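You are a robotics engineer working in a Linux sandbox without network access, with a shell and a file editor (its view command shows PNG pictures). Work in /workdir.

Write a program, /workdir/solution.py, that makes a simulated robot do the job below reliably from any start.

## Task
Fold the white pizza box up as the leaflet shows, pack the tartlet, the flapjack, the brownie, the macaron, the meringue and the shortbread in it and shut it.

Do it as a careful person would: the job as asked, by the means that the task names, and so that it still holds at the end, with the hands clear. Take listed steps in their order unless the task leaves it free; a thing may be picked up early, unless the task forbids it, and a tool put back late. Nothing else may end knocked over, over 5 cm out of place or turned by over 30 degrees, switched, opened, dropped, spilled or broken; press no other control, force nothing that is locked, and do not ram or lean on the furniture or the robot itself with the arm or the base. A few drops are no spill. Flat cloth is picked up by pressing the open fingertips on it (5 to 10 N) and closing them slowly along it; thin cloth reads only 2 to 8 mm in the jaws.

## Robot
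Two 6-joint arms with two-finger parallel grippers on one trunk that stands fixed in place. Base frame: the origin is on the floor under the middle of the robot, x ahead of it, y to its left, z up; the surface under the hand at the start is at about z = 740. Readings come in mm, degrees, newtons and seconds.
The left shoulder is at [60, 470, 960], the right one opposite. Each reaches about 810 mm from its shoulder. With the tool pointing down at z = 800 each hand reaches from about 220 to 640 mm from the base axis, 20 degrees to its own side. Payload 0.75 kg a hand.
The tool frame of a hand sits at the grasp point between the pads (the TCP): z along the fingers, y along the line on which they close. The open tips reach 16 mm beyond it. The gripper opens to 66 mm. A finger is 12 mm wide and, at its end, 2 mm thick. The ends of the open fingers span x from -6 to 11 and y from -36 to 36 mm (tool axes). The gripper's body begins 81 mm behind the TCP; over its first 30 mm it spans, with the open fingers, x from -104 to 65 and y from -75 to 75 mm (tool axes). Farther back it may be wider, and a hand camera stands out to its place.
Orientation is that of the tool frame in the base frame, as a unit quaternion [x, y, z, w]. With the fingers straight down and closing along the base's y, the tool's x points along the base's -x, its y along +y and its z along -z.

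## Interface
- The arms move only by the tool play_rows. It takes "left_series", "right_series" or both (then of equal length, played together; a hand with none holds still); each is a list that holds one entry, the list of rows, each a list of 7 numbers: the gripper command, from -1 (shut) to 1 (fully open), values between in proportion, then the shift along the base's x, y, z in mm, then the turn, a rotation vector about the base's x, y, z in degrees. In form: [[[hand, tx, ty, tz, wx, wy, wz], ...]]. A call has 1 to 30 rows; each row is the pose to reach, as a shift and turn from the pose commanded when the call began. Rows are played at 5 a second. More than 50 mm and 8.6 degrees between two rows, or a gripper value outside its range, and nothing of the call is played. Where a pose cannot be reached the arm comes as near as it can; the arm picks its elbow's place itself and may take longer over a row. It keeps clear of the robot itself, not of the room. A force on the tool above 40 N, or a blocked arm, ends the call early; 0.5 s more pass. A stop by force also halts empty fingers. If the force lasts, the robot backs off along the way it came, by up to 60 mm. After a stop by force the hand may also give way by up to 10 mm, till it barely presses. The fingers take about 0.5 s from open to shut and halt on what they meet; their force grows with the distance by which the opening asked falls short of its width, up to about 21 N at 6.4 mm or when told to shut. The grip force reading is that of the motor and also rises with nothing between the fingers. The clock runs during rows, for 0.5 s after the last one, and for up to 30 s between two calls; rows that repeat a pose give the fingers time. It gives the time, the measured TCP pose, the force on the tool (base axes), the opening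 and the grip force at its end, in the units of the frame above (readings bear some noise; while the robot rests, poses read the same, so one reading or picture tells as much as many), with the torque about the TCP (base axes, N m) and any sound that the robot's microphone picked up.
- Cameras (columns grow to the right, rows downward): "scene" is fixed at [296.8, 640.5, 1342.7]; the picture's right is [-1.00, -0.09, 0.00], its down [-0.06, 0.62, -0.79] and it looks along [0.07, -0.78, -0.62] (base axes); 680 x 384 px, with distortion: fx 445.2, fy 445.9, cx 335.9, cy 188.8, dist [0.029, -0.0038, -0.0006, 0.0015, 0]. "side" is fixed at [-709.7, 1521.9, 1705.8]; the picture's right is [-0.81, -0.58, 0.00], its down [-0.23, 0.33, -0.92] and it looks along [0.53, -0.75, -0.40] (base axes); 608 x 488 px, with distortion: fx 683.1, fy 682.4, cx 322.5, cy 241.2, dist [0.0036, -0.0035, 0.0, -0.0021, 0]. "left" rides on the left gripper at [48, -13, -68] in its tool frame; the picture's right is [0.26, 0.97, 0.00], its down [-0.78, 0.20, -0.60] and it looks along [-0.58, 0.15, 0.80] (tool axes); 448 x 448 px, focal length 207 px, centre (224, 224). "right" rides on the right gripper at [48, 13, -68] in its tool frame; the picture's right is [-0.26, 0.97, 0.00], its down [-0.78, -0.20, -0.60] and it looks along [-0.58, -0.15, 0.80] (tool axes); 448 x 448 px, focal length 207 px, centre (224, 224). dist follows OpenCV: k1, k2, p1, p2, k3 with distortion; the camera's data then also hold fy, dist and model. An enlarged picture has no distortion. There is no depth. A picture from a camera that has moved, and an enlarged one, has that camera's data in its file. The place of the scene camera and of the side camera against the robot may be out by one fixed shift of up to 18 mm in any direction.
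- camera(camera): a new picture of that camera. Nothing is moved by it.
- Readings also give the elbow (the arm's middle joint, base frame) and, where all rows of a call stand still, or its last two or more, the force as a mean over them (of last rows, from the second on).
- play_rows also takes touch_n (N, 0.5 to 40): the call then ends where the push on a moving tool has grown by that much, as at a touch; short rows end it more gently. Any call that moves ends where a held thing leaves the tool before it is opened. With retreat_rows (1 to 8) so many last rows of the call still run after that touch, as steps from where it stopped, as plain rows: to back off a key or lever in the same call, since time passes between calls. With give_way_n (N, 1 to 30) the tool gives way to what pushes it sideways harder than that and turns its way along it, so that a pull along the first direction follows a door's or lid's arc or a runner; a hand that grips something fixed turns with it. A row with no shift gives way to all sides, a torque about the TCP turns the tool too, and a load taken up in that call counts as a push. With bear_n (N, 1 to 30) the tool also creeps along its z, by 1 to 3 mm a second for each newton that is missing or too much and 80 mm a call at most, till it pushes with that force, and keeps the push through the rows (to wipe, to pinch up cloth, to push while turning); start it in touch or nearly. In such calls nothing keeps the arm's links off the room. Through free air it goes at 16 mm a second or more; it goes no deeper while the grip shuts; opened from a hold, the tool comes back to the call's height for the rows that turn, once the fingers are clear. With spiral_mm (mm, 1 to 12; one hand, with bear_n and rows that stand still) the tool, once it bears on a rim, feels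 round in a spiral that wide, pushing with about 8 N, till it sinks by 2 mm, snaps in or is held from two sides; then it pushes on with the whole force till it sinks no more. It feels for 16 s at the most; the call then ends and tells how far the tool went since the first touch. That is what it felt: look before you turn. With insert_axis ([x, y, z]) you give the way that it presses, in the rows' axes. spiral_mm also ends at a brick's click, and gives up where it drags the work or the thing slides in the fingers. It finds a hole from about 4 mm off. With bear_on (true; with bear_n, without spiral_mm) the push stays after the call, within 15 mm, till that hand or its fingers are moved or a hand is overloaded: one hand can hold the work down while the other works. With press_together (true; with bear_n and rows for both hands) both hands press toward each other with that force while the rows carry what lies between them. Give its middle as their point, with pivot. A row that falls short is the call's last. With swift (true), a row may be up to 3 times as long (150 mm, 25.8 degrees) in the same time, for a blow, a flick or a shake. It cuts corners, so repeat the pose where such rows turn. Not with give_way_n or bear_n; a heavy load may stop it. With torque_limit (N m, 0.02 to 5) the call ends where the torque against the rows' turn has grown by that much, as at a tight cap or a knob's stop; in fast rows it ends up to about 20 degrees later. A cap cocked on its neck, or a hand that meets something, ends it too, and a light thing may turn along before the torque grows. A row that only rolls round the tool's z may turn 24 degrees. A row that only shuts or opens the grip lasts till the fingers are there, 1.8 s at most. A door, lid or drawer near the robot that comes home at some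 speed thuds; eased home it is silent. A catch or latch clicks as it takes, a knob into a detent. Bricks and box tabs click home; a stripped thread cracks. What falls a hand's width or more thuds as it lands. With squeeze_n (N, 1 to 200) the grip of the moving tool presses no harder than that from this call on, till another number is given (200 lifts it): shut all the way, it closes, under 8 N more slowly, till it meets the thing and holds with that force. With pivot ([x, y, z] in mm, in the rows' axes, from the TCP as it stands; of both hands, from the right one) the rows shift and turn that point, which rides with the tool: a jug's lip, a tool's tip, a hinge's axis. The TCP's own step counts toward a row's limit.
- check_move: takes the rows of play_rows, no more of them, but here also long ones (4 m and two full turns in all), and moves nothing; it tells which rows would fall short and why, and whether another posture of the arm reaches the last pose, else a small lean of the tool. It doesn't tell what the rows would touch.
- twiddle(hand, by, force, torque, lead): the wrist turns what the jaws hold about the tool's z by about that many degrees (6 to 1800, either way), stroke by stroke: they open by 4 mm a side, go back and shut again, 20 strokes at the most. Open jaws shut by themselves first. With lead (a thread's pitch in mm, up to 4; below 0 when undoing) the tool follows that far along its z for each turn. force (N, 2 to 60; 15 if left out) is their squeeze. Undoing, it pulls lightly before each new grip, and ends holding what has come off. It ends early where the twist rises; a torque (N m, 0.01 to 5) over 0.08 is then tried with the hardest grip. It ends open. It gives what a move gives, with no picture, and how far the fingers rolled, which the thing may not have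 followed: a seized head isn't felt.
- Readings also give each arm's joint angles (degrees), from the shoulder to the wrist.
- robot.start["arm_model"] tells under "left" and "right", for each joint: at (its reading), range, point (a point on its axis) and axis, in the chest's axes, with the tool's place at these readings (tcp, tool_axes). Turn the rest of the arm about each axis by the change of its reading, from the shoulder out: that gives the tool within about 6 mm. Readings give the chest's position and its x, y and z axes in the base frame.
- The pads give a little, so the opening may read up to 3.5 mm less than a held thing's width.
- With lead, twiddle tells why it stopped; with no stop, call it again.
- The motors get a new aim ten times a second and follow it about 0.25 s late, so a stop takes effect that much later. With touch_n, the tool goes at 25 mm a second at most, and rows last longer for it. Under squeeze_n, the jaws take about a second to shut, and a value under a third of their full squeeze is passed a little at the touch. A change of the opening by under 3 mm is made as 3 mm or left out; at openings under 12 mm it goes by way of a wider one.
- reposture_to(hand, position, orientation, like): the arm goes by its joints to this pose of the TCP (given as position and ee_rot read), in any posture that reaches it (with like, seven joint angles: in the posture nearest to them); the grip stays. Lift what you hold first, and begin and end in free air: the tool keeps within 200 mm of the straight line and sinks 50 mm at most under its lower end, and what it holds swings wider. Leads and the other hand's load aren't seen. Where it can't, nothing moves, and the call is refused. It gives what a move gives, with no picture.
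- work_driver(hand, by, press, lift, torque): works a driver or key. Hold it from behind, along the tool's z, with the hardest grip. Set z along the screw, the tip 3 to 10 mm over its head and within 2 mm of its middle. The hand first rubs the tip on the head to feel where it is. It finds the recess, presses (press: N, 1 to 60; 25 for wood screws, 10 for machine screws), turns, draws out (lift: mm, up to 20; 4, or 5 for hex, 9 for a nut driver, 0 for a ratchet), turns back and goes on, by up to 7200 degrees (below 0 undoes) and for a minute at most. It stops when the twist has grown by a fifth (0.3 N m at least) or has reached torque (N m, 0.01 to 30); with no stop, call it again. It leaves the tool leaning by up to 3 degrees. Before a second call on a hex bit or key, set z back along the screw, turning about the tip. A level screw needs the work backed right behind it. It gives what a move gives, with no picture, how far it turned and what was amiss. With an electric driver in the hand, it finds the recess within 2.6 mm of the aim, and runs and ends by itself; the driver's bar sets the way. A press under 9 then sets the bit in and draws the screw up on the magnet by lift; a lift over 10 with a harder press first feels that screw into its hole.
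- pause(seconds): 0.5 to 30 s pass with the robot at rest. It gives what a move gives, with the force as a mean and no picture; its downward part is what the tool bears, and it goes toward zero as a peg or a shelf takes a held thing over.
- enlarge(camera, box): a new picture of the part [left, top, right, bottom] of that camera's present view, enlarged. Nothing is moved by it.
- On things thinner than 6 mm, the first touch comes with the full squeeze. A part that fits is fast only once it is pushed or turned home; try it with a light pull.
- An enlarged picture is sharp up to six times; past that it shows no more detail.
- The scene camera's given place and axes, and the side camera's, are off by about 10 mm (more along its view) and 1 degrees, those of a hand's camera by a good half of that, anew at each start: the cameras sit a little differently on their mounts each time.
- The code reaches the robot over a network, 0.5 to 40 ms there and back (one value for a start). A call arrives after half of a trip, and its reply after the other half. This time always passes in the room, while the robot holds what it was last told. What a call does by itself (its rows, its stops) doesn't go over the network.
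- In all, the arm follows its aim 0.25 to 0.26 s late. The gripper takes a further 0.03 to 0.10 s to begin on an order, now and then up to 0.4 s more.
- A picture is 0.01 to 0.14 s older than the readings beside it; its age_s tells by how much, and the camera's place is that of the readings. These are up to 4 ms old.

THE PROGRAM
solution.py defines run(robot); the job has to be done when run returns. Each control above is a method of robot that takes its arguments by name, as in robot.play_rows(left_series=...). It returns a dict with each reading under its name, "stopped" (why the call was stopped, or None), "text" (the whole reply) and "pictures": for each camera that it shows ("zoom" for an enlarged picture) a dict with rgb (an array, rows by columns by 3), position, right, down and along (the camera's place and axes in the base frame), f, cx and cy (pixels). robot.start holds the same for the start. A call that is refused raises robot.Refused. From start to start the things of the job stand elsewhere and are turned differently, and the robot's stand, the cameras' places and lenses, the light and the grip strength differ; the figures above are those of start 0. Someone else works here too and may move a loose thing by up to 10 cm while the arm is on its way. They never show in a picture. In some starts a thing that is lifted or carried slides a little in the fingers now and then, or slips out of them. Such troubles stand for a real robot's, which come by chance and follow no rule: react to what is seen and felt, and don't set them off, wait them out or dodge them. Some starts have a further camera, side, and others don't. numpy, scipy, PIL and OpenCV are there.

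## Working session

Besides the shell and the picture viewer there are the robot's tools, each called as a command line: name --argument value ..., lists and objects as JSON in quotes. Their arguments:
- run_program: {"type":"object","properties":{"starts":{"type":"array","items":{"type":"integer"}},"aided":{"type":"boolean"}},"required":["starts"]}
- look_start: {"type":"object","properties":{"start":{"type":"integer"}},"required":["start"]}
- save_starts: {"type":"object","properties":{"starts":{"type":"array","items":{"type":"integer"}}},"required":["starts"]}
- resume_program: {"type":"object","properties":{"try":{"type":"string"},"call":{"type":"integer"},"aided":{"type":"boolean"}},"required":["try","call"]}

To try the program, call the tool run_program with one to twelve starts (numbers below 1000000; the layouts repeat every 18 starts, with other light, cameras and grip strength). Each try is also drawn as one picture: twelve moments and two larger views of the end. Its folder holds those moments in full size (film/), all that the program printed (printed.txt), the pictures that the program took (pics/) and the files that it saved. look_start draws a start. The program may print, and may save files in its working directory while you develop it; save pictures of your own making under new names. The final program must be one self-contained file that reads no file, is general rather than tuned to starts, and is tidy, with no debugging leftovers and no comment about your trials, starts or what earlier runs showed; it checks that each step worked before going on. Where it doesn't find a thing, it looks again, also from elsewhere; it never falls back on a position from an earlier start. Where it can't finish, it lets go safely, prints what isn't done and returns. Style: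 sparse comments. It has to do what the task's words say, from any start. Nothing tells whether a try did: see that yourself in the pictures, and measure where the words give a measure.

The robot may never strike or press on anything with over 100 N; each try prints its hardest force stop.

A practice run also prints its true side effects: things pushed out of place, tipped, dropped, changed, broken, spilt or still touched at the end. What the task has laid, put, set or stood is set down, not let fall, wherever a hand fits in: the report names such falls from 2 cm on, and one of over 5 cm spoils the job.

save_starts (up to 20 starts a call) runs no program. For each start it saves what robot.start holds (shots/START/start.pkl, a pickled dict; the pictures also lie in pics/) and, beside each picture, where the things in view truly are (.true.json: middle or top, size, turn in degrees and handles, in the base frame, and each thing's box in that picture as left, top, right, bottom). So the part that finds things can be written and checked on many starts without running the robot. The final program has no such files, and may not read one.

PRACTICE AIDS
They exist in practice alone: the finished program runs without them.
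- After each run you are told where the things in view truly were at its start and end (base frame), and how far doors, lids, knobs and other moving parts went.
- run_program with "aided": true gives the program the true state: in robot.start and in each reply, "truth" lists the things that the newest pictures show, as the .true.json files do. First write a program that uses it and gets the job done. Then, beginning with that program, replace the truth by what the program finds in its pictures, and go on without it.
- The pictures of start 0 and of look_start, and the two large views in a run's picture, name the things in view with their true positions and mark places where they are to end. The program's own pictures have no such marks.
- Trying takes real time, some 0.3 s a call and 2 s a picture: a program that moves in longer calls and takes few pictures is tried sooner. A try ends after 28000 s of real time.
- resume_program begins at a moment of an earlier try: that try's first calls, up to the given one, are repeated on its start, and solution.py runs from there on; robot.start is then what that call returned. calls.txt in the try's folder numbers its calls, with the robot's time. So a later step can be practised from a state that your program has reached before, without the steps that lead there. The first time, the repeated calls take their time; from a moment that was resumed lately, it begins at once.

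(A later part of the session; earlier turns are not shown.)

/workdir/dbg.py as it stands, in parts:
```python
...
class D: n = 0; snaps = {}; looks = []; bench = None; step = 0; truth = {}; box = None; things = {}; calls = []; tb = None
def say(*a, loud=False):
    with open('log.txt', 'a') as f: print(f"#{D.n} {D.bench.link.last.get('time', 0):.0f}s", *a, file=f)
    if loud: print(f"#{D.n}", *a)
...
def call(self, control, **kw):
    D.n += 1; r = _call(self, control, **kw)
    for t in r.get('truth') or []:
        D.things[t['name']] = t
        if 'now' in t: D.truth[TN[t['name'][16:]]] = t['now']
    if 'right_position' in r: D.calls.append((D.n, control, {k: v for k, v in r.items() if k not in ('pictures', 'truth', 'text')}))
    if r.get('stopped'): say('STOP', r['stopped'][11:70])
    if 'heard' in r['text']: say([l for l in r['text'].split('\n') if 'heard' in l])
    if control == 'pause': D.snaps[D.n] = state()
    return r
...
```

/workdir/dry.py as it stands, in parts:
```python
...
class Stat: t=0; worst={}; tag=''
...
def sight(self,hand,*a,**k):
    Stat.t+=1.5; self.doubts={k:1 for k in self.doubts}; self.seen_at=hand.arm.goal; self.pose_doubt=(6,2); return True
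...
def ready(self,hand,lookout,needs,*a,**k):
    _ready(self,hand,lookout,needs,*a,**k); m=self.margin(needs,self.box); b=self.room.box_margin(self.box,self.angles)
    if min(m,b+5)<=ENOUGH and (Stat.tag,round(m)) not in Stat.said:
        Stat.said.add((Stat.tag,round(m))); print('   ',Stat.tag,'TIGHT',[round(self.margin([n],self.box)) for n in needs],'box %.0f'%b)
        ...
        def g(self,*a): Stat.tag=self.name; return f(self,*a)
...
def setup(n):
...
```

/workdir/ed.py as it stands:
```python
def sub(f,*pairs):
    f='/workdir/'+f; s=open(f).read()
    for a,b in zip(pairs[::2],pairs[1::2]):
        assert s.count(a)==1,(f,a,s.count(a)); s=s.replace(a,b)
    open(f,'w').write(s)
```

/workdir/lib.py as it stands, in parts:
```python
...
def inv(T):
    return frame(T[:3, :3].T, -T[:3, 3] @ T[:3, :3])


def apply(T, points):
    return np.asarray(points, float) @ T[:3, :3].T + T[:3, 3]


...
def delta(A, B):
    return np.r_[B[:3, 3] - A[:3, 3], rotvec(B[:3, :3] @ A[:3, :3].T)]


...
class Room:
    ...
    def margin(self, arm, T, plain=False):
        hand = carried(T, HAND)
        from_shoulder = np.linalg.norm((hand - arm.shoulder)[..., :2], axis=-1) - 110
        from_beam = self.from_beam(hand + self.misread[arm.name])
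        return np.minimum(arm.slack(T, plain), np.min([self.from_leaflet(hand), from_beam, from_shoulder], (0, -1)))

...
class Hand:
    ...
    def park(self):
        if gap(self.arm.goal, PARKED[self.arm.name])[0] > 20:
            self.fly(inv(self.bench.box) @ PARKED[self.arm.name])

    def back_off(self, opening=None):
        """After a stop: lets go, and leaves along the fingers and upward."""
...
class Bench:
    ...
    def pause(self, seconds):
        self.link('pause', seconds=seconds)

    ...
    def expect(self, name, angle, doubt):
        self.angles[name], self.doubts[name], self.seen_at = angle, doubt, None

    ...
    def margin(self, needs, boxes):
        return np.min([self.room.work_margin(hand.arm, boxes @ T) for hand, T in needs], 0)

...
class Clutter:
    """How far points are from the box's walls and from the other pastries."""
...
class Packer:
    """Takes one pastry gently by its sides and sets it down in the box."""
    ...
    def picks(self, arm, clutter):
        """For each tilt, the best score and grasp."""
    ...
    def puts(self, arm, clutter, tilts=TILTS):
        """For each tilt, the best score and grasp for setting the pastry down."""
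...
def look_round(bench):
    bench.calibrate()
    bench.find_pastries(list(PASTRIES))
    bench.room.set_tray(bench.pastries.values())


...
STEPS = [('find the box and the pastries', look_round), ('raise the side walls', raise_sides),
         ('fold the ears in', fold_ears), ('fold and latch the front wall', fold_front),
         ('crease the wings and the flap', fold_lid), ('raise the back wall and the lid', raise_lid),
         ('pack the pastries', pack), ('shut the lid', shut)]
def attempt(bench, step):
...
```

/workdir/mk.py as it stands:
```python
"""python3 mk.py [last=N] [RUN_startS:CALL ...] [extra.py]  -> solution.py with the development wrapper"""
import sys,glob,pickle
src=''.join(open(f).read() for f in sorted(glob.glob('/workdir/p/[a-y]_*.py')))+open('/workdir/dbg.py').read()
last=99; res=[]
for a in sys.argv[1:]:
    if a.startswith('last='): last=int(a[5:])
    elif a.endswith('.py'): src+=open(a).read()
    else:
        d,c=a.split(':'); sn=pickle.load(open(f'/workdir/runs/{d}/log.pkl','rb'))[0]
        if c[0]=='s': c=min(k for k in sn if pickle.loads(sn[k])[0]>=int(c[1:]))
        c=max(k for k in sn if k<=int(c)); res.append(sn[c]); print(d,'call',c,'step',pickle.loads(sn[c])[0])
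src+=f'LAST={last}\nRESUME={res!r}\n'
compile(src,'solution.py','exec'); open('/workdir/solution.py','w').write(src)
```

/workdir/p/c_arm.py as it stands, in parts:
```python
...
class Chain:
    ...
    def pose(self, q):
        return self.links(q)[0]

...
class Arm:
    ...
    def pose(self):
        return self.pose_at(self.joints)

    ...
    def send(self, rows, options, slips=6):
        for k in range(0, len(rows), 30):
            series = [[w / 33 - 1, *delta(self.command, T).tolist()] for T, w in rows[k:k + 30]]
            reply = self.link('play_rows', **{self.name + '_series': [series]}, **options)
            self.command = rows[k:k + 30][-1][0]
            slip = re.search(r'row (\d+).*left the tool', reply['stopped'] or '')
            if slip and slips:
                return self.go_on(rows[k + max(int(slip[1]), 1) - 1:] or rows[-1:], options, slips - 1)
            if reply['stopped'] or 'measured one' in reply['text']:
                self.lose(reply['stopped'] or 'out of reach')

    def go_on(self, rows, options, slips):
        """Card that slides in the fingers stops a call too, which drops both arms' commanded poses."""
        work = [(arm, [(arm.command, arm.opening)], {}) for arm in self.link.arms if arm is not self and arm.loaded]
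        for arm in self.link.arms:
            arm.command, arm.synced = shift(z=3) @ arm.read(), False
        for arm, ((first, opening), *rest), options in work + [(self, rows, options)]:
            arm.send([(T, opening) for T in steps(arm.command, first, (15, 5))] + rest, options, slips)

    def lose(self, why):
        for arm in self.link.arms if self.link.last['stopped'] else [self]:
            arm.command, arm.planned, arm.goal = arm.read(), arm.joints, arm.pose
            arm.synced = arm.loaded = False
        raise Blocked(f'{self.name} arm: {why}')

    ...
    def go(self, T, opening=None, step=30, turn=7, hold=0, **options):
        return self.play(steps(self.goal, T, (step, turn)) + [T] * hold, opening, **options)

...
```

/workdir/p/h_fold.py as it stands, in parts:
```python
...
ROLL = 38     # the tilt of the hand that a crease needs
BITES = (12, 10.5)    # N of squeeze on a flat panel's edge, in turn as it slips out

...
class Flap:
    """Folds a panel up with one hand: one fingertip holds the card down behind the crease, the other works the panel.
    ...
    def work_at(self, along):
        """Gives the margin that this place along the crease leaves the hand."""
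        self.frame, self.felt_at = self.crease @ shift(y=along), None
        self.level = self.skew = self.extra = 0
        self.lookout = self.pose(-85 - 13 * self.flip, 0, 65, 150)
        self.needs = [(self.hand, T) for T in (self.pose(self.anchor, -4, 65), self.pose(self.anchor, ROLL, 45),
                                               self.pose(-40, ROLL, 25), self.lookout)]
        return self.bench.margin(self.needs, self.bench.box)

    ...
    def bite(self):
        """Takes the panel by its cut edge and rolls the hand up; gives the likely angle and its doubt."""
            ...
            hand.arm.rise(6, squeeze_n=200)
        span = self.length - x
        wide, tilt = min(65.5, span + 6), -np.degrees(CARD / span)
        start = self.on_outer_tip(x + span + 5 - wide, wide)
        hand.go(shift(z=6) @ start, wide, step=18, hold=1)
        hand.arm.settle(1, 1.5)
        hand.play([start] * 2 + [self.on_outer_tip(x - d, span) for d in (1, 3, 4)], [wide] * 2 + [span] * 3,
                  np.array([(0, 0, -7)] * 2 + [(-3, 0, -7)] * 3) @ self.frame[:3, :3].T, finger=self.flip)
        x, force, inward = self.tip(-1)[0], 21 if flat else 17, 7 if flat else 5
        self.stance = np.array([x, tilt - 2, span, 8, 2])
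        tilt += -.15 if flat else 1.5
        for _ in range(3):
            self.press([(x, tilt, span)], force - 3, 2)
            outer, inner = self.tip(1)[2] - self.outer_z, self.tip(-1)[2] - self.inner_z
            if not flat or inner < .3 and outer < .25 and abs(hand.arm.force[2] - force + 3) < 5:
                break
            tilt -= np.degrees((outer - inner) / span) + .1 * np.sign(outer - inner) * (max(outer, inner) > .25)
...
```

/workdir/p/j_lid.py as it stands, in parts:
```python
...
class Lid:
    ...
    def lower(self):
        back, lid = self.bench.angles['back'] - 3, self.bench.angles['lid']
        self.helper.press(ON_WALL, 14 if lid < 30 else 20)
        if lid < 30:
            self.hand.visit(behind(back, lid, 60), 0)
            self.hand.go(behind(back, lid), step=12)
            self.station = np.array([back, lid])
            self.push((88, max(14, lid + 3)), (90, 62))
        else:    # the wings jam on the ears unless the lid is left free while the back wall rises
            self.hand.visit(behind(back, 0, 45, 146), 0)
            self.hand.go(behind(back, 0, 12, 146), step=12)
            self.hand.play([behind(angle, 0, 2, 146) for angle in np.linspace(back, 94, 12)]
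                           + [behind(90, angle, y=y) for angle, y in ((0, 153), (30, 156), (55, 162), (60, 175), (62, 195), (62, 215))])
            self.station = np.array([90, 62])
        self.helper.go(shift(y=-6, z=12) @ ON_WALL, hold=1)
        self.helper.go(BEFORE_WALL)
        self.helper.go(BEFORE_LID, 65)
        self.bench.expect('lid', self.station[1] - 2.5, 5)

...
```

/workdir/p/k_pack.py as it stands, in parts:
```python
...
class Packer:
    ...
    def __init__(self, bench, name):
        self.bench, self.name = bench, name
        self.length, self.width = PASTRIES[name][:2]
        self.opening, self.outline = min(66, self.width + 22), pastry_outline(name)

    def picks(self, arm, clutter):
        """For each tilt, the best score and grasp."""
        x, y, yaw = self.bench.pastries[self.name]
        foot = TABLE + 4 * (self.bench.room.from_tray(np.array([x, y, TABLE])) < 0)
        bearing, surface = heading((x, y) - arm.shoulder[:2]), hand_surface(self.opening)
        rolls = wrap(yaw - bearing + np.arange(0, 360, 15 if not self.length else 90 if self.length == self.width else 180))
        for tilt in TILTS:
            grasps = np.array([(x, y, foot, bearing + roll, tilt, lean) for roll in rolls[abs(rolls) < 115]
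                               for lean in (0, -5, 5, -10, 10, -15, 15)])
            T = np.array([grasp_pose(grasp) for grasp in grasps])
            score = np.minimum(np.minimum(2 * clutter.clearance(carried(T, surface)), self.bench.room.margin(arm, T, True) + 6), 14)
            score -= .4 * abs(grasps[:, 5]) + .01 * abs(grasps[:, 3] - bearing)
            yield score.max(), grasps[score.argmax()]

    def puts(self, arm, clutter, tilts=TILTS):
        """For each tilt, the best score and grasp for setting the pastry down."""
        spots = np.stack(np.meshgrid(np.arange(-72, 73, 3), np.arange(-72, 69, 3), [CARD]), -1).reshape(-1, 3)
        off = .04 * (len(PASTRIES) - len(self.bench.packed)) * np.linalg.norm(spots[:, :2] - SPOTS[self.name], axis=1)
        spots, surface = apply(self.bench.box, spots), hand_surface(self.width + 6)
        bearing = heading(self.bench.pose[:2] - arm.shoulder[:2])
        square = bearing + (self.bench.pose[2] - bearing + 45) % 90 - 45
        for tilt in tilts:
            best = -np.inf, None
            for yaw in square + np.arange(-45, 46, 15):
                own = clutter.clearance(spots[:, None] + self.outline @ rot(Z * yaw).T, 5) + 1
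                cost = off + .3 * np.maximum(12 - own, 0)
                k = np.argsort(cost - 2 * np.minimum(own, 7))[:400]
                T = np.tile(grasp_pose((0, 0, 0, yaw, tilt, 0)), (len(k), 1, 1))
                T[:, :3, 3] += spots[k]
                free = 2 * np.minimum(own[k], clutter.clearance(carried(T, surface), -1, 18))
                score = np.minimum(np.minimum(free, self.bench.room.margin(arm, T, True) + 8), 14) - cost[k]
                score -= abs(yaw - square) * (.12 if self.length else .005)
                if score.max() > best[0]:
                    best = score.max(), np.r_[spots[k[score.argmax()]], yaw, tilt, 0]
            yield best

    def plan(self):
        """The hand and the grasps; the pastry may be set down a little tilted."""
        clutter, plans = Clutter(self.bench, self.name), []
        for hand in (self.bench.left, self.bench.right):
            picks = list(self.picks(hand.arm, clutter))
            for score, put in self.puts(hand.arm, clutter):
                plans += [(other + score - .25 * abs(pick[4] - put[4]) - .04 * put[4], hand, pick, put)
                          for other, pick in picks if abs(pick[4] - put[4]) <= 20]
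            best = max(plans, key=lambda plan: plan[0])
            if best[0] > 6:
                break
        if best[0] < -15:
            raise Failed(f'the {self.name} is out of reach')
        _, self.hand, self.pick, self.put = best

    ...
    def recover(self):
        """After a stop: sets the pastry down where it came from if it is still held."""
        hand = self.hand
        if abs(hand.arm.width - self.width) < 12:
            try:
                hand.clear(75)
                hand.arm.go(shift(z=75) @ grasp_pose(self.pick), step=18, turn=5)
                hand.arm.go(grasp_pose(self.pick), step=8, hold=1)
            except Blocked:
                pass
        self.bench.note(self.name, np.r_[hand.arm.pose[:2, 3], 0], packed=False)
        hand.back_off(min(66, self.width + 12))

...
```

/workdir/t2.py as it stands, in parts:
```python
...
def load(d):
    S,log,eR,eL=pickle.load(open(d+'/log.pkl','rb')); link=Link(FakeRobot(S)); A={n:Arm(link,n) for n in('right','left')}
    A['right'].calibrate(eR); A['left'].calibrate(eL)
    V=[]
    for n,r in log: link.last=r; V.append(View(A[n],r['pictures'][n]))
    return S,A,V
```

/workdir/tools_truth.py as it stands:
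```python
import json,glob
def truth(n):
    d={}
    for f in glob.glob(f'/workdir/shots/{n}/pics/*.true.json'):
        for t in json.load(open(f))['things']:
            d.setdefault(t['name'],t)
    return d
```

```bash
cd /workdir; sed -i 's/behind(back, 0, 45, 146)/behind(back, 0, 32, 146)/' p/j_lid.py; python3 - <<'E'
import pickle,glob,collections
std=None; C=collections.Counter()
for d in sorted(glob.glob('runs/10[01]_start*')):
    s,l,calls=pickle.load(open(d+'/log.pkl','rb'))
    for n,c,r in calls:
        for k in r:
            if not k.startswith(('left_','right_','chest','time','stopped')):
                C[k]+=1
                if '101_start11' in d and 'heard' not in k and C[d,k]<14: C[d,k]+=1; print(d[5:],n,k,'|',str(r[k])[:190])
print({k:v for k,v in C.items() if isinstance(k,str)})
E
```

```text
101_start110 3 left joints allow a turn about the tool's z of | [200.0, -140.0]
101_start110 5 right joints allow a turn about the tool's z of | [170.0, -170.0]
101_start110 8 right joints allow a turn about the tool's z of | [100.0, -240.0]
101_start110 11 right joints allow a turn about the tool's z of | [80.0, -270.0]
101_start110 14 right joints allow a turn about the tool's z of | [140.0, -200.0]
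101_start110 17 right joints allow a turn about the tool's z of | [170.0, -180.0]
101_start110 20 right joints allow a turn about the tool's z of | [240.0, -100.0]
101_start110 23 right joints allow a turn about the tool's z of | [280.0, -60.0]
101_start110 26 right joints allow a turn about the tool's z of | [160.0, -180.0]
101_start110 29 right joints allow a turn about the tool's z of | [170.0, -170.0]
101_start110 30 left joints allow a turn about the tool's z of | [170.0, -170.0]
101_start110 33 left joints allow a turn about the tool's z of | [140.0, -210.0]
101_start110 36 left joints allow a turn about the tool's z of | [80.0, -270.0]
101_start110 39 left joints allow a turn about the tool's z of | [130.0, -210.0]
101_start110 42 left joints allow a turn about the tool's z of | [200.0, -140.0]
101_start110 45 left joints allow a turn about the tool's z of | [310.0, -40.0]
101_start110 48 left joints allow a turn about the tool's z of | [190.0, -150.0]
101_start110 51 left joints allow a turn about the tool's z of | [160.0, -180.0]
101_start110 54 left joints allow a turn about the tool's z of | [200.0, -140.0]
101_start110 55 right joints allow a turn about the tool's z of | [160.0, -180.0]
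101_start110 58 right joints allow a turn about the tool's z of | [170.0, -170.0]
101_start110 59 left joints allow a turn about the tool's z of | [170.0, -170.0]
101_start110 62 left joints allow a turn about the tool's z of | [230.0, -110.0]
101_start110 66 left joints allow a turn about the tool's z of | [200.0, -140.0]
101_start110 67 right joints allow a turn about the tool's z of | [210.0, -130.0]
101_start110 70 right joints allow a turn about the tool's z of | [200.0, -140.0]
101_start110 71 right joints allow a turn about the tool's z of | [200.0, -140.0]
101_start110 258 stops so far | 1, the hardest at 40 N
101_start110 259 stops so far | 1, the hardest at 40 N
101_start110 260 stops so far | 1, the hardest at 40 N
101_start110 261 stops so far | 1, the hardest at 40 N
101_start110 262 stops so far | 1, the hardest at 40 N
101_start110 263 stops so far | 1, the hardest at 40 N
101_start110 264 stops so far | 1, the hardest at 40 N
101_start110 266 stops so far | 1, the hardest at 40 N
101_start110 267 stops so far | 1, the hardest at 40 N
101_start110 268 stops so far | 1, the hardest at 40 N
101_start110 269 stops so far | 1, the hardest at 40 N
101_start110 270 stops so far | 1, the hardest at 40 N
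101_start110 271 stops so far | 1, the hardest at 40 N
101_start110 272 stops so far | 1, the hardest at 40 N
101_start110 549 left joints allow a turn about the tool's z of | [240.0, -100.0]
101_start110 1103 left hand out of reach, approached as far as the arm can | row 1 (row 1: joint 2 at its end (1 is at the shoulder); short by 5.0 mm and 0.0 degrees)
101_start117 3 left joints allow a turn about the tool's z of | [200.0, -140.0]
101_start117 5 right joints allow a turn about the tool's z of | [170.0, -170.0]
101_start117 8 right joints allow a turn about the tool's z of | [100.0, -240.0]
101_start117 11 right joints allow a turn about the tool's z of | [90.0, -260.0]
101_start117 14 right joints allow a turn about the tool's z of | [140.0, -200.0]
101_start117 17 right joints allow a turn about the tool's z of | [170.0, -170.0]
101_start117 20 right joints allow a turn about the tool's z of | [250.0, -100.0]
101_start117 23 right joints allow a turn about the tool's z of | [300.0, -40.0]
101_start117 26 right joints allow a turn about the tool's z of | [160.0, -190.0]
101_start117 29 right joints allow a turn about the tool's z of | [170.0, -170.0]
101_start117 30 left joints allow a turn about the tool's z of | [170.0, -170.0]
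101_start117 33 left joints allow a turn about the tool's z of | [140.0, -210.0]
101_start117 36 left joints allow a turn about the tool's z of | [60.0, -290.0]
101_start117 39 left joints allow a turn about the tool's z of | [120.0, -230.0]
101_start117 42 left joints allow a turn about the tool's z of | [200.0, -140.0]
101_start117 45 left joints allow a turn about the tool's z of | [310.0, -30.0]
101_start117 48 left joints allow a turn about the tool's z of | [210.0, -130.0]
101_start117 51 left joints allow a turn about the tool's z of | [140.0, -200.0]
101_start117 54 left joints allow a turn about the tool's z of | [200.0, -140.0]
101_start117 55 right joints allow a turn about the tool's z of | [160.0, -180.0]
101_start117 58 right joints allow a turn about the tool's z of | [170.0, -170.0]
101_start117 59 left joints allow a turn about the tool's z of | [170.0, -170.0]
101_start117 63 left joints allow a turn about the tool's z of | [200.0, -140.0]
101_start117 64 right joints allow a turn about the tool's z of | [250.0, -100.0]
101_start117 67 right joints allow a turn about the tool's z of | [240.0, -100.0]
101_start117 68 right joints allow a turn about the tool's z of | [240.0, -100.0]
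101_start117 497 left joints allow a turn about the tool's z of | [240.0, -110.0]
101_start117 505 left joints allow a turn about the tool's z of | [230.0, -110.0]
101_start118 3 left joints allow a turn about the tool's z of | [200.0, -140.0]
101_start118 5 right joints allow a turn about the tool's z of | [170.0, -170.0]
101_start118 8 right joints allow a turn about the tool's z of | [100.0, -240.0]
101_start118 11 right joints allow a turn about the tool's z of | [100.0, -250.0]
101_start118 14 right joints allow a turn about the tool's z of | [150.0, -190.0]
101_start118 17 right joints allow a turn about the tool's z of | [150.0, -200.0]
101_start118 20 right joints allow a turn about the tool's z of | [230.0, -110.0]
101_start118 23 right joints allow a turn about the tool's z of | [310.0, -30.0]
101_start118 26 right joints allow a turn about the tool's z of | [160.0, -180.0]
101_start118 29 right joints allow a turn about the tool's z of | [180.0, -170.0]
101_start118 30 left joints allow a turn about the tool's z of | [170.0, -170.0]
101_start118 33 left joints allow a turn about the tool's z of | [130.0, -210.0]
101_start118 36 left joints allow a turn about the tool's z of | [60.0, -290.0]
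101_start118 39 left joints allow a turn about the tool's z of | [130.0, -210.0]
101_start118 42 left joints allow a turn about the tool's z of | [180.0, -160.0]
101_start118 45 left joints allow a turn about the tool's z of | [310.0, -30.0]
101_start118 48 left joints allow a turn about the tool's z of | [230.0, -110.0]
101_start118 51 left joints allow a turn about the tool's z of | [150.0, -200.0]
101_start118 54 left joints allow a turn about the tool's z of | [200.0, -140.0]
101_start118 55 right joints allow a turn about the tool's z of | [160.0, -180.0]
101_start118 58 right joints allow a turn about the tool's z of | [180.0, -170.0]
101_start118 59 left joints allow a turn about the tool's z of | [170.0, -170.0]
101_start118 62 left joints allow a turn about the tool's z of | [230.0, -110.0]
101_start118 66 left joints allow a turn about the tool's z of | [200.0, -140.0]
101_start118 67 right joints allow a turn about the tool's z of | [210.0, -130.0]
101_start118 70 right joints allow a turn about the tool's z of | [210.0, -130.0]
101_start118 71 right joints allow a turn about the tool's z of | [210.0, -130.0]
101_start118 218 right hand out of reach, approached as far as the arm can | row 8 (row 8: the arm can't take that pose from this posture; short by 7.0 mm and 2.0 degrees)
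101_start118 270 right hand out of reach, approached as far as the arm can | row 4 (row 4: the arm would meet the robot's body; short by 4.0 mm and 0.0 degrees)
101_start118 271 right hand out of reach, approached as far as the arm can | row 1 (row 1: the arm would meet the robot's body; short by 3.0 mm and 1.0 degrees)
101_start118 273 right hand out of reach, approached as far as the arm can | row 2 (row 2: the arm would meet the robot's body; short by 11.0 mm and 5.0 degrees)
101_start118 612 left joints allow a turn about the tool's z of | [230.0, -110.0]
101_start118 774 right hand out of reach, approached as far as the arm can | row 2 (row 2: the arm can't take that pose from this posture; short by 5.0 mm and 1.0 degrees)
101_start118 775 right hand out of reach, approached as far as the arm can | row 1 (row 1: the arm can't take that pose from this posture; short by 4.0 mm and 2.0 degrees)
101_start118 800 right hand out of reach, approached as far as the arm can | row 2 (row 2: the arm can't take that pose from this posture; short by 4.0 mm and 1.0 degrees)
101_start118 801 right hand out of reach, approached as far as the arm can | row 1 (row 1: the arm can't take that pose from this posture; short by 6.0 mm and 1.0 degrees)
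101_start118 825 right hand out of reach, approached as far as the arm can | row 2 (row 2: the arm can't take that pose from this posture; short by 5.0 mm and 2.0 degrees)
101_start118 860 right hand out of reach, approached as far as the arm can | row 1 (row 1: the arm can't take that pose from this posture; short by 13.0 mm and 4.0 degrees)
101_start118 876 right hand out of reach, approached as far as the arm can | row 2 (row 2: the arm can't take that pose from this posture; short by 3.0 mm and 1.0 degrees)
101_start118 877 right hand out of reach, approached as far as the arm can | row 1 (row 1: the arm can't take that pose from this posture; short by 3.0 mm and 2.0 degrees)
101_start118 901 right hand out of reach, approached as far as the arm can | row 2 (row 2: the arm can't take that pose from this posture; short by 6.0 mm and 2.0 degrees)
101_start118 943 right hand out of reach, approached as far as the arm can | row 3 (row 3: the arm can't take that pose from this posture; short by 4.0 mm and 2.0 degrees)
{"left joints allow a turn about the tool's z of": 4397, "right joints allow a turn about the tool's z of": 15329, 'stops so far': 8949, 'heard': 22, 'right hand out of reach, approached as far as the arm can': 22, 'left hand out of reach, approached as far as the arm can': 2}
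```

```bash
cd /workdir; python3 - <<'E'
import pickle,glob,re
for d in sorted(glob.glob('runs/10[01]_start*')+glob.glob('runs/09[5-9]_start*')):
    try: s,l,calls=pickle.load(open(d+'/log.pkl','rb'))
    except Exception: continue
    for n,c,r in calls:
        for k in r:
            if 'out of reach' in k and not ('101_start118' in d and n>700): 
                kk=max([x for x in s if x<=n] or [min(s)]); print(d[5:],n,'step',pickle.loads(s[kk])[0],k[:5],r[k][:110])
E
grep -h "out of reach, app" -r runs/0*/printed.txt | cut -c1-420 | head -3
```

```text
100_start118 191 step 1 right row 10 (row 10: the arm would meet the robot's body; short by 9.0 mm and 0.0 degrees)
100_start118 192 step 1 right row 1 (row 1: the arm would meet the robot's body; short by 5.0 mm and 1.0 degrees)
100_start118 194 step 1 right row 1 (row 1: the arm would meet the robot's body; short by 7.0 mm and 1.0 degrees)
101_start110 1103 step 6 left  row 1 (row 1: joint 2 at its end (1 is at the shoulder); short by 5.0 mm and 0.0 degrees)
101_start118 218 step 1 right row 8 (row 8: the arm can't take that pose from this posture; short by 7.0 mm and 2.0 degrees)
101_start118 270 step 1 right row 4 (row 4: the arm would meet the robot's body; short by 4.0 mm and 0.0 degrees)
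101_start118 271 step 1 right row 1 (row 1: the arm would meet the robot's body; short by 3.0 mm and 1.0 degrees)
101_start118 273 step 1 right row 2 (row 2: the arm would meet the robot's body; short by 11.0 mm and 5.0 degrees)
101_start124 456 step 3 left  row 8 (row 8: the arm is stretched; short by 4.0 mm and 0.0 degrees)
101_start130 983 step 6 right row 7 (row 7: the arm is stretched; short by 3.0 mm and 1.0 degrees)
101_start132 111 step 1 right row 2 (row 2: the arm can't take that pose from this posture; short by 3.0 mm and 2.0 degrees)
101_start132 132 step 1 right row 3 (row 3: the arm can't take that pose from this posture; short by 8.0 mm and 2.0 degrees)
```

```bash
cd /workdir; python3 - <<'E'
from ed import sub
sub('p/c_arm.py',
"""        for k in range(0, len(rows), 30):
            series = [[w / 33 - 1, *delta(self.command, T).tolist()] for T, w in rows[k:k + 30]]
            reply = self.link('play_rows', **{self.name + '_series': [series]}, **options)
            self.command = rows[k:k + 30][-1][0]
            slip = re.search(r'row (\\d+).*left the tool', reply['stopped'] or '')
            if slip and slips:
                return self.go_on(rows[k + max(int(slip[1]), 1) - 1:] or rows[-1:], options, slips - 1)
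            if reply['stopped'] or 'measured one' in reply['text']:
                self.lose(reply['stopped'] or 'out of reach')
""",
"""        missed = 0
        while rows:
            series = [[w / 33 - 1, *delta(self.command, T).tolist()] for T, w in rows[:30]]
            reply = self.link('play_rows', **{self.name + '_series': [series]}, **options)
            slip = re.search(r'row (\\d+).*left the tool', reply['stopped'] or '')
            short = re.search(r'out of reach.*?row (\\d+).*?short by (\\d+)', reply['text'])
            played = min(int(short[1]), len(series)) if short else len(series)
            self.command = rows[played - 1][0]
            if slip and slips:
                return self.go_on(rows[max(int(slip[1]), 1) - 1:] or rows[-1:], options, slips - 1)
            if short:    # such a row ends the call and leaves the commanded pose a little off
                missed, self.synced = missed + int(short[2]), False
            if reply['stopped'] or 'measured one' in reply['text'] or missed > 12:
                self.lose(reply['stopped'] or 'out of reach')
            rows = rows[played:]
""")
sub('p/h_fold.py',
"""        self.needs = [(self.hand, T) for T in (self.pose(self.anchor, -4, 65), self.pose(self.anchor, ROLL, 45),
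                                               self.pose(-40, ROLL, 25), self.lookout)]
""","""        stances = (self.anchor, -4, 65), (-28, 14, 50), (-28, 25, 50), (self.anchor, ROLL, 45), (-40, ROLL, 25)
        self.needs = [(self.hand, T) for T in [self.pose(*stance) for stance in stances] + [self.lookout]]
""")
sub('p/k_pack.py',
"        self.bench, self.name = bench, name\n        self.length","        self.bench, self.name, self.care = bench, name, 0\n        self.length",
"self.bench.room.margin(arm, T, True) + 6), 14)","self.bench.room.margin(arm, T, True) + 6 - self.care), 14)",
"self.bench.room.margin(arm, T, True) + 8), 14)","self.bench.room.margin(arm, T, True) + 8 - self.care), 14)",
"if best[0] < -15:","if best[0] < -25 - 2 * self.care:",
"""        hand = self.hand
        if abs(hand.arm.width - self.width) < 12:""","""        hand, self.care = self.hand, self.care + 5
        if abs(hand.arm.width - self.width) < 12:""")
sub('dbg.py',"    if 'heard' in r['text']:","    if 'out of reach' in r['text']: say('SHORT', [l for l in r['text'].split('\\n') if 'out of reach' in l][0][:200])\n    if 'heard' in r['text']:")
E
sed -n 1,200p dry.py | cut -c1-220
```

```text
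"""kinematic dry run: python3 dry.py 0 4 10"""
from off import *
import lib
from tools_truth import truth
ROOM={0:(656,270),2:(704,318),4:(588,210),5:(528,150),7:(594,216),8:(600,212),10:(492,110),13:(564,174),14:(554,165),16:(546,174)}
try: ROOM2=pickle.load(open('rooms.pkl','rb'))
except Exception: ROOM2={}
class Stat: t=0; worst={}; tag=''
def setq(arm,q):
    T=arm.chain.pose(q); l=arm.link.last
    l[arm.name+'_joint angles']=np.insert(q,2,0); l[arm.name+'_position']=T[:3,3]; l[arm.name+'_ee_rot']=Rotation.from_matrix(T[:3,:3]).as_quat()
def send(self,rows,options,slips=0):
    if self.opening==0 and Stat.tag=='fold_front': Stat.held=8.4
    Stat.t+=.2*len(rows)+.5; setq(self,self.planned); self.command=rows[-1][0]
    self.link.last[self.name+'_width']=self.opening if self.opening>0 else Stat.held; self.link.last[self.name+'_ft_force']=[0,0,18]
Arm.send=send; Arm.resync=lambda s:setattr(s,'synced',True); Stat.held=2.8
_play=Arm.play
def play(self,poses,*a,**k):
    r=_play(self,poses,*a,**k); self.trim[:]=0
    m=Stat.bench.room.margin(self,np.array(poses)).min(); e=gap(self.pose,poses[-1])
    key=(Stat.tag,self.name[0]); w=Stat.worst.get(key,(99,0,0)); Stat.worst[key]=(min(w[0],m),max(w[1],e[0]),max(w[2],abs(self.joints[5])))
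    if Stat.pair:
        o=[a for a in self.link.arms if a is not self][0]; tree=cKDTree(cloud(o,o.pose,o.width))
        d=min(tree.query(cloud(self,T,self.opening),distance_upper_bound=99)[0].min() for T in list(poses[::2])+[poses[-1]]) if np.linalg.norm(o.pose[:3,3]-poses[-1][:3,3])<450 else 99
        Stat.near[Stat.tag]=min(Stat.near.get(Stat.tag,(99,)),(round(min(d,99)),self.name[0],np.round(apply(inv(Stat.bench.box),poses[-1][:3,3])).astype(int).tolist()))
    if Stat.tag=='fold_front' and self.name=='right' and np.min(k.get('push',0))<-22 and poses[-1][2,3]>780: self.link.clicks+=2
    return {'text':''}
Arm.play=play
from scipy.spatial import cKDTree, ConvexHull
def fill(P,n):
    P=np.array(P,float); H=ConvexHull(P,qhull_options='QJ'); r=np.random.default_rng(0); t=P[H.simplices]; A=np.linalg.norm(np.cross(t[:,1]-t[:,0],t[:,2]-t[:,0]),axis=1)
    return np.r_[P,np.einsum('nk,nki->ni',r.dirichlet([.6]*3,n),t[r.choice(len(t),n,p=A/A.sum())])]
m2=lambda L:[(x,s*y,z) for x,y,z in L for s in (1,-1)]
FING=np.r_[fill(FINGER[:6],40),fill(FINGER[4:],100)]
BODY=np.r_[fill(m2([(26,30,-70),(77,30,-84),(77,20,-130),(26,30,-130)]),150),fill(m2([(0,78,-94),(0,78,-130),(-107,35,-106),(-107,20,-155),(-70,70,-110),(35,35,-230),(-35,35,-230),(35,40,-97)]),600)]
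def cloud(arm,T,w):
    f=FING+(0,w/2,0); return apply(T,np.r_[f,f*(1,-1,1),BODY])
Stat.pair=False; Stat.near={}
Arm.look=lambda s:None
Bench.check_packed=lambda s:None
lib.find_pastry=lambda v,name,near,w:Stat.bench.pastries[name].copy()
_take=Packer.take
def take(self): Stat.held=self.width; Stat.tag='pack'; return _take(self)
Packer.take=take
_plan=Packer.plan
def plan(self):
    _plan(self); b=self.bench; c=Clutter(b,self.name); a=self.hand.arm
    cl=lambda g,w:c.clearance(apply(grasp_pose(g),hand_surface(w)))
    Stat.plans.append('%s%s %d/%d/%d c%d m%d >(%d,%d) %d/%d c%d m%d o%d'%(self.name[:2],'' if a.name=='left' else 'R',a.roll(grasp_pose(self.pick)),*self.pick[4:],cl(self.pick,self.opening),b.room.margin(a,grasp_pose(sel
        *apply(inv(b.box),self.put[:3])[:2].round(),wrap(self.put[3]-b.pose[2]+90),self.put[4],c.clearance(apply(grasp_pose(self.put),hand_surface(self.width+6)),0,18),b.room.margin(a,grasp_pose(self.put)),c.clearance(se
Packer.plan=plan
Front.tip=property(lambda s:np.array([s.stance[0]+2*(s.stance[0]==-94),s.stance[1]]))
def call(self,control,**k):
    Stat.t+=k.get('seconds',1); return self.last
Link.__call__=call
def sight(self,hand,*a,**k):
    Stat.t+=1.5; self.doubts={k:1 for k in self.doubts}; self.seen_at=hand.arm.goal; self.pose_doubt=(6,2); return True
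Bench.glance=sight
_move=Bench.move_box
def move(self,grip,target): print('   ',Stat.tag,'move',self.pose.round(),'->',*np.round(target),grip[:3,3]); t=Stat.tag; Stat.tag='move'; _move(self,grip,target); Stat.tag=t
Bench.move_box=move
_ready=Bench.ready
def ready(self,hand,lookout,needs,*a,**k):
    _ready(self,hand,lookout,needs,*a,**k); m=self.margin(needs,self.box); b=self.room.box_margin(self.box,self.angles)
    if min(m,b+5)<=ENOUGH and (Stat.tag,round(m)) not in Stat.said:
        Stat.said.add((Stat.tag,round(m))); print('   ',Stat.tag,'TIGHT',[round(self.margin([n],self.box)) for n in needs],'box %.0f'%b)
Bench.ready=ready
for cls in (Flap,Ear):
    def wrapf(f):
        def g(self,*a): Stat.tag=self.name; return f(self,*a)
        return g
    cls.fold=wrapf(cls.fold)
def setup(n):
    S=pickle.load(open(f'shots/{n}/start.pkl','rb')); b=Bench(FakeRobot(S)); b.link.last=dict(S); b.pose=TP[n].copy(); b.room=Room(b.pose); Stat.bench=b
    x=apply(b.box,EDGE_POINT)[:,0]; b.room.foot,b.room.edge=ROOM.get(n,(x.max()+25,x.min()-20)); b.room.left_end=60
    if n in ROOM2: b.room.__dict__.update(ROOM2[n])
    T=truth(n); b.pastries={k:np.r_[T[k]['centre'][:2],T[k]['yaw']] for k in PASTRIES if k in T}
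    for k in PASTRIES:
        if k not in T: b.pastries[k]=np.r_[T['macaron']['centre'][:2]+np.array([-70,60]),0]; print('guess',k)
    pass; b.room.set_tray(b.pastries.values())
    Stat.t=0; Stat.near={}; Stat.plans=[]; Stat.held=2.8; Stat.worst={}; Stat.said=set(); return b
if __name__=='__main__':
    Stat.pair='pair' in sys.argv
    for n in map(int,[a for a in sys.argv[1:] if a.isdigit()]):
        b=setup(n); t=time.time(); print(n,b.pose,'foot',b.room.foot,'edge',b.room.edge); b.left.park()
        for name,step in STEPS[1:]:
            Stat.tag=step.__name__; step(b)
        print('    sim %.0f s, cpu %.0f s'%(Stat.t,time.time()-t),{k:np.round(v).astype(int).tolist() for k,v in Stat.worst.items() if v[0]<0 or v[1]>1 or v[2]>165})
        if Stat.pair: print('    near',{k:v for k,v in Stat.near.items() if v[0]<60})
        if 'plans' in sys.argv: print('    '+' | '.join(Stat.plans))
```

```bash
cd /workdir; cat mk0.sh; head -5 lib.py | cut -c1-200; (timeout 560 python3 -u dry.py 10 2 plans 2>&1 | grep -v " move " | cut -c1-520 > /tmp/d1.txt &) ; timeout 560 python3 -u dry.py 9 6 plans 2>&1 | grep -v " move " | cut -c1-520 > /tmp/d2.txt; sleep 5; cat /tmp/d1.txt /tmp/d2.txt
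```

```text
cat src/geo0.py src/kin0.py src/start0.py src/arm1.py src/prim1.py - > solution.py
python3 - "$@" >> solution.py <<'P'
import sys,glob,pickle
if len(sys.argv)>2:
    s=pickle.load(open(glob.glob(f'runs/{int(sys.argv[1]):03d}*')[0]+'/log.pkl','rb'))[0]; print('RESUME=',(int(sys.argv[2]),s[int(sys.argv[2])]))
else: print('RESUME=None')
P
"""Fold a pizza box, pack six pastries in it and shut it. Lengths in mm, angles in degrees, forces in N."""
import re

import cv2
import numpy as np
9 [ 437.7 -297.7  193.8] foot 641.4334800001767 edge 257.5
    fold_front TIGHT [67, 50, -3, -2] box 14
    pack TIGHT [-75, -76, -50, -6] box 30
    sim 950 s, cpu 23 s {('fold_front', 'l'): [-17, 2, 90], ('pack', 'l'): [-3, 0, 105]}
    ta 1/35/0 c8 m17 >(-39,3) -164/40 c0 m-1 o34 | fl -59/40/0 c6 m84 >(51,18) -180/40 c4 m3 o31 | br 36/15/0 c18 m65 >(48,-54) -180/15 c5 m6 o19 | ma -4/20/0 c8 m48 >(-24,-57) -180/20 c7 m6 o16 | me -15/30/0 c16 m14 >(6,-18) -164/30 c0 m11 o2 | sh -72/25/0 c89 m31 >(-66,-45) -164/25 c0 m-2 o3
6 [ 337.3 -252.   188.8] foot 579.4469807897036 edge 173.5
    pack TIGHT [5, 11, 39, 12] box 2
    sim 985 s, cpu 26 s {('raise_lid', 'r'): [28, 0, 165]}
    ta -2/30/0 c11 m19 >(-48,33) -150/30 c12 m35 o25 | fl -22/20/0 c28 m17 >(24,54) -180/20 c10 m16 o15 | br -28/10/0 c10 m21 >(45,-54) -180/10 c8 m18 o19 | ma -2/5/0 c22 m47 >(-45,-51) -180/5 c9 m11 o23 | me 22/15/0 c13 m100 >(51,-3) 165/15 c6 m14 o5 | sh -26/5/0 c64 m110 >(0,-15) -180/5 c6 m14 o6
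```

```bash
cd /workdir; sleep 20; cat /tmp/d1.txt; head -20 off.py | cut -c1-200; cat > t26.py <<'E'
from dry import *
import dry
_p=Packer.plan
def plan(self):
    c=Clutter(self.bench,self.name)
    for h in (self.bench.left,self.bench.right):
        print(self.name[:2],h.arm.name[0],'pick',[int(s) for s,g in self.picks(h.arm,c)],'put',[(int(s),*apply(inv(self.bench.box),g[:3])[:2].round().astype(int).tolist()) for s,g in self.puts(h.arm,c)][::2])
    _p(self)
Packer.plan=plan
b=setup(int(sys.argv[1])); b.left.park()
for name,step in STEPS[1:7]: Stat.tag=step.__name__; step(b)
print(b.pose)
E
python3 t26.py 9 | grep -v " move "
```

```text
10 [ 266.9 -232.8  172.8] foot 486.7366705737952 edge 73.50000630136088
    near wall TIGHT [3, 51, 70, 72, 55, 113] box 2
    fold_front TIGHT [1, 13, 10, 7] box 5
    pack TIGHT [14, -4, 21, -16] box 2
    sim 992 s, cpu 40 s {('move', 'r'): [-11, 0, 79], ('near wall', 'r'): [-11, 0, 71], ('fold_front', 'l'): [-14, 0, 69]}
    ta 61/20/0 c10 m7 >(-48,33) -165/20 c7 m6 o25 | fl 27/25/0 c25 m25 >(24,54) -180/25 c9 m9 o15 | br -67/0/0 c20 m53 >(27,-45) -180/0 c18 m6 o28 | ma 3/0/0 c24 m24 >(-45,-51) -180/0 c9 m18 o23 | me 2/15/0 c24 m56 >(60,3) 135/15 c3 m1 o5 | sh 35/10/0 c82 m114 >(-12,-9) -180/10 c4 m17 o3
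2 [ 505.  -362.6  153.4] foot 697.3661743726577 edge 320.5
    fold_front TIGHT [42, 24, -3, -3] box 3
    pack TIGHT [-59, -66, 1, -26] box 17
    sim 966 s, cpu 23 s {('fold_front', 'l'): [-3, 0, 93], ('pack', 'l'): [-3, 0, 87], ('pack', 'r'): [-15, 2, 31]}
    ta 21/40/5 c8 m14 >(-15,18) -180/40 c4 m2 o56 | fl -71/35/0 c12 m9 >(48,24) -180/40 c6 m8 o21 | br 26/30/0 c17 m16 >(45,-54) -180/20 c7 m34 o19 | ma 14/20/0 c7 m69 >(-45,-51) -180/20 c7 m12 o23 | me 25/20/0 c14 m8 >(0,-30) -149/20 c0 m-2 o1 | shR 24/30/5 c8 m14 >(-54,57) -90/15 c6 m79 o5
import pickle,glob,sys,time,types,importlib
import numpy as np, cv2
from PIL import Image
np.set_printoptions(suppress=True,linewidth=200,precision=1)
src=''.join(open(f).read() for f in sorted(glob.glob('/workdir/'+__import__('os').environ.get('P','p')+'/[a-y]_*.py')))
open('/workdir/lib.py','w').write(src)
from lib import *
class FakeRobot:
    def __init__(s,start): s.start=start
def draw(s,scale=1):
    im=s.view.rgb.copy(); im=(255*(im/255.)**.7).astype(np.uint8); im[s.view.hidden>.5,0]+=30
    if scale!=1: im=cv2.resize(im,None,fx=scale,fy=scale,interpolation=cv2.INTER_CUBIC)
    i,uv,n,ei,w=visible_edges(s.view,s.camera,stacked(s.angles,s.pose),NAMES)
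    if len(i):
        a,b=s.view.find_edges(uv,n,2,either=ei)
        for u,ok in zip(uv,(abs(a)<1.3)&(b>.045)): cv2.circle(im,tuple(((u+.5)*scale).astype(int)),1,(0,200,0) if ok else (255,0,0),-1)
    return im
def sheet(ims,cols,size=None,out='/workdir/v/m.png'):
    if size: ims=[cv2.resize(i,(size,int(size*i.shape[0]/i.shape[1])),interpolation=cv2.INTER_AREA) for i in ims]
    ims=ims+[ims[0]*0]*(-len(ims)%cols)
    fold_front TIGHT [67, 50, -3, -2] box 14
    pack TIGHT [-75, -76, -50, -6] box 30
ta l pick [9, 9, 13, 13, 13, 13, 13, 13, 11] put [(-114, -33, -6), (-78, -33, -6), (-50, -36, 3), (-28, -33, -6), (-3, -39, 3)]
ta r pick [-68, -65, -57, -49, -45, -47, -24, -4, 6] put [(13, -48, 33), (13, -48, 33), (13, -48, 33), (13, -48, 33), (13, -48, 33)]
fl l pick [13, 13, 13, 13, 13, 13, 13, 13, 12] put [(-99, 36, -15), (-72, 36, 3), (-51, 30, 18), (-13, 24, 0), (1, 51, 18)]
fl r pick [-137, -123, -110, -97, -84, -73, -61, -60, -61] put [(13, 24, 57), (13, 24, 54), (13, 24, 54), (5, 18, 48), (4, 30, 57)]
br l pick [13, 13, 13, 13, 13, 13, 13, 13, 11] put [(-39, 48, -54), (3, 54, -63), (13, 45, -54), (1, 45, -42), (0, 45, -51)]
br r pick [-42, -4, 7, 9, 10, 9, 5, 7, 11] put [(10, 48, -48), (8, 15, -45), (8, 15, -45), (3, 39, -48), (4, 36, -48)]
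ma l pick [13, 13, 13, 13, 13, 13, 13, 13, 13] put [(-46, -3, -66), (-21, 0, -66), (11, -24, -57), (0, -51, -57), (0, -51, -51)]
ma r pick [-54, -51, -48, -46, -45, -20, 0, 10, 9] put [(11, -51, -48), (12, -48, -51), (13, -45, -54), (9, -63, -60), (4, -15, -48)]
me l pick [13, 13, 13, 13, 13, 13, 13, 13, 13] put [(-64, -24, -57), (-47, 6, -27), (-7, -24, -57), (-3, 6, -18), (-7, 9, -12)]
me r pick [13, 13, 13, 13, 13, 13, 13, 13, 13] put [(8, 3, 42), (8, 3, 42), (8, 3, 42), (6, -3, 63), (3, -6, 66)]
sh l pick [13, 13, 13, 13, 13, 13, 13, 13, 13] put [(-50, 9, -63), (-45, -69, -51), (-10, -66, -57), (-6, -69, -51), (-6, -69, -51)]
sh r pick [-11, 4, 7, 9, 9, 11, 11, 11, 13] put [(11, -12, 57), (11, -9, 51), (11, -9, 51), (7, -15, 54), (7, -18, 57)]
[ 370. -160.  192.]
```

```bash
cd /workdir; python3 - <<'E'
from ed import sub
sub('p/k_pack.py',
"for hand in (self.bench.left, self.bench.right):\n            picks","for hand, handicap in ((self.bench.left, 0), (self.bench.right, 5)):\n            picks",
"[(other + score - .25 * abs(pick[4] - put[4]) - .04 * put[4], hand, pick, put)","[(other + score - handicap - .25 * abs(pick[4] - put[4]) - .04 * put[4], hand, pick, put)",
"if best[0] > 6:","if best[0] > 16:")
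E
cat > x_bite.py <<'E'

def main(bench):
    if bench.link.robot.start['time'] > 0:
        attempt(bench, shut); bench.left.park(); bench.right.park(); bench.pause(.5)
        return say('end', {short(k): v for k, v in D.truth.items() if abs(v) > 1}, loud=True)
    global BITES, INWARD
    look_round(bench)
    seed = int(abs(bench.link.robot.start['right_position'][0]) * 10)
    for k, name in enumerate(['far wall', 'near wall', 'far wing', 'near wing']):
        flap = Flap(bench, name); res = []
        for t in range(3):
            v = (seed + k + t) % 3; BITES, INWARD = [((9.5,), 7), ((12,), 3), ((9.5,), 3)][v]
            try:
                bench.ready(flap.hand, flap.lookout, flap.needs)
                if bench.margin(flap.needs, bench.box) < -8: break
                flap.flat = True; before = D.truth.get(TN_(name), 0)
                bench.expect(name, *flap.bite())
            except Blocked:
                flap.hand.back_off(66); continue
            bench.pose_doubt = (10, 3); flap.hand.go(flap.lookout, 65); bench.sight(flap.hand)
            say('VAR', name, v, 'try', t, 'from %.0f' % before, 'to %.0f' % D.truth.get(name, -1), 'flat', flap.flat)
            if not flap.flat or D.truth.get(name, 0) > 3: break
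def TN_(n): return n
E
python3 - <<'E'
from ed import sub
sub('/workdir/p/h_fold.py',"21 if flat else 17, 7 if flat else 5","21 if flat else 17, INWARD if flat else 5","BITES = (12, 10.5)","INWARD = 7\nBITES = (12, 10.5)")
E
(timeout 300 python3 -u dry.py 10 2 plans 2>&1 | grep -v " move " | cut -c1-520 > /tmp/d1.txt &) ; timeout 300 python3 -u dry.py 9 16 plans 2>&1 | grep -v " move " | cut -c1-520 > /tmp/d2.txt; sleep 25; cat /tmp/d1.txt /tmp/d2.txt; python3 mk.py 101_start110:1161 x_bite.py
```

```text
10 [ 266.9 -232.8  172.8] foot 486.7366705737952 edge 73.50000630136088
    near wall TIGHT [3, 51, 70, 72, 55, 113] box 2
    fold_front TIGHT [1, 13, 10, 7] box 5
    pack TIGHT [14, -4, 21, -16] box 2
    sim 992 s, cpu 33 s {('move', 'r'): [-11, 0, 79], ('near wall', 'r'): [-11, 0, 71], ('fold_front', 'l'): [-14, 0, 69]}
    ta 61/20/0 c10 m7 >(-48,33) -165/20 c7 m6 o25 | fl 27/25/0 c25 m25 >(24,54) -180/25 c9 m9 o15 | br -67/0/0 c20 m53 >(27,-45) -180/0 c18 m6 o28 | ma 3/0/0 c24 m24 >(-45,-51) -180/0 c9 m18 o23 | me 2/15/0 c24 m56 >(60,3) 135/15 c3 m1 o5 | sh 35/10/0 c82 m114 >(-12,-9) -180/10 c4 m17 o3
2 [ 505.  -362.6  153.4] foot 697.3661743726577 edge 320.5
    fold_front TIGHT [42, 24, -3, -3] box 3
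    pack TIGHT [-59, -66, 1, -26] box 17
    sim 973 s, cpu 24 s {('fold_front', 'l'): [-3, 0, 93], ('pack', 'r'): [-19, 3, 91]}
    ta 21/40/5 c8 m14 >(-15,18) -180/40 c4 m2 o56 | fl -71/35/0 c12 m9 >(48,24) -180/40 c6 m8 o21 | br 26/30/0 c17 m16 >(45,-54) -180/20 c7 m34 o19 | ma 14/20/0 c7 m69 >(-45,-51) -180/20 c7 m12 o23 | meR 7/20/5 c7 m7 >(-54,60) -135/20 c6 m110 o10 | sh -79/15/0 c16 m35 >(0,-48) -180/15 c1 m3 o8
9 [ 437.7 -297.7  193.8] foot 641.4334800001767 edge 257.5
    fold_front TIGHT [67, 50, -3, -2] box 14
    pack TIGHT [-75, -76, -50, -6] box 30
    sim 960 s, cpu 19 s {('fold_front', 'l'): [-17, 2, 90], ('pack', 'r'): [-21, 4, 127]}
    taR 8/40/15 c9 m6 >(-48,33) -105/40 c11 m68 o25 | fl -59/40/0 c6 m84 >(51,18) -180/40 c4 m3 o31 | br 36/15/0 c18 m65 >(48,-54) -180/15 c5 m6 o19 | ma -4/20/0 c8 m48 >(-24,-57) -180/20 c7 m6 o17 | meR -3/0/0 c20 m8 >(3,3) -90/0 c9 m103 o10 | shR 58/25/5 c83 m13 >(-3,63) -105/20 c5 m53 o5
16 [ 379.8 -226.2  182.2] foot 547.7566382573649 edge 173.5
    near wall TIGHT [4, 53, 71, 74, 91, 113] box 4
    pack TIGHT [-11, 9, 40, 11] box 8
    sim 981 s, cpu 28 s {('move', 'r'): [-18, 0, 61], ('near wall', 'r'): [-10, 0, 70], ('fold_front', 'l'): [-4, 0, 79]}
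    ta 24/25/0 c14 m14 >(-48,33) -150/25 c11 m11 o25 | fl 77/20/0 c50 m90 >(24,54) -180/20 c10 m7 o15 | br -25/0/0 c19 m100 >(45,-54) -180/0 c8 m15 o19 | ma 1/5/0 c9 m74 >(-45,-51) -165/5 c9 m6 o23 | me 3/15/0 c9 m100 >(51,-3) 165/15 c6 m12 o5 | sh 52/10/0 c31 m52 >(-9,-12) -180/10 c9 m11 o6
101_start110 call 1160 step 7
Traceback (most recent call last):
  File "<stdin>", line 2, in <module>
  File "/workdir/ed.py", line 2, in sub
    f='/workdir/'+f; s=open(f).read()
                       ~~~~^^^
FileNotFoundError: [Errno 2] No such file or directory: '/workdir//workdir/p/h_fold.py'
```

```bash
cd /workdir; python3 - <<'E'
from ed import sub
sub('p/h_fold.py',"21 if flat else 17, 7 if flat else 5","21 if flat else 17, INWARD if flat else 5","BITES = (12, 10.5)","INWARD = 7\nBITES = (12, 10.5)")
E
sed -i 's/python3 mk.py//' /dev/null; sed -i 's/D.truth.get(TN_(name), 0)/D.truth.get(name, 0)/' x_bite.py; python3 mk.py 101_start110:1161 x_bite.py; sed -n 1,3p runs/101_start110/calls.txt; grep -n "camera" runs/101_start110/calls.txt | tail -9
```

```text
101_start110 call 1160 step 7
1 1.1 s pause
2 1.8 s reposture_to
3 3.5 s play_rows
1099:1099 1578.8 s camera
1109:1109 1588.8 s camera
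1123:1123 1611.5 s camera
1139:1139 1637.2 s camera
1161:1161 1675.4 s camera
1185:1185 1706.5 s camera
1209:1209 1737.7 s camera
1233:1233 1770.8 s camera
1257:1257 1803.6 s camera
sed: couldn't edit /dev/null: not a regular file
```

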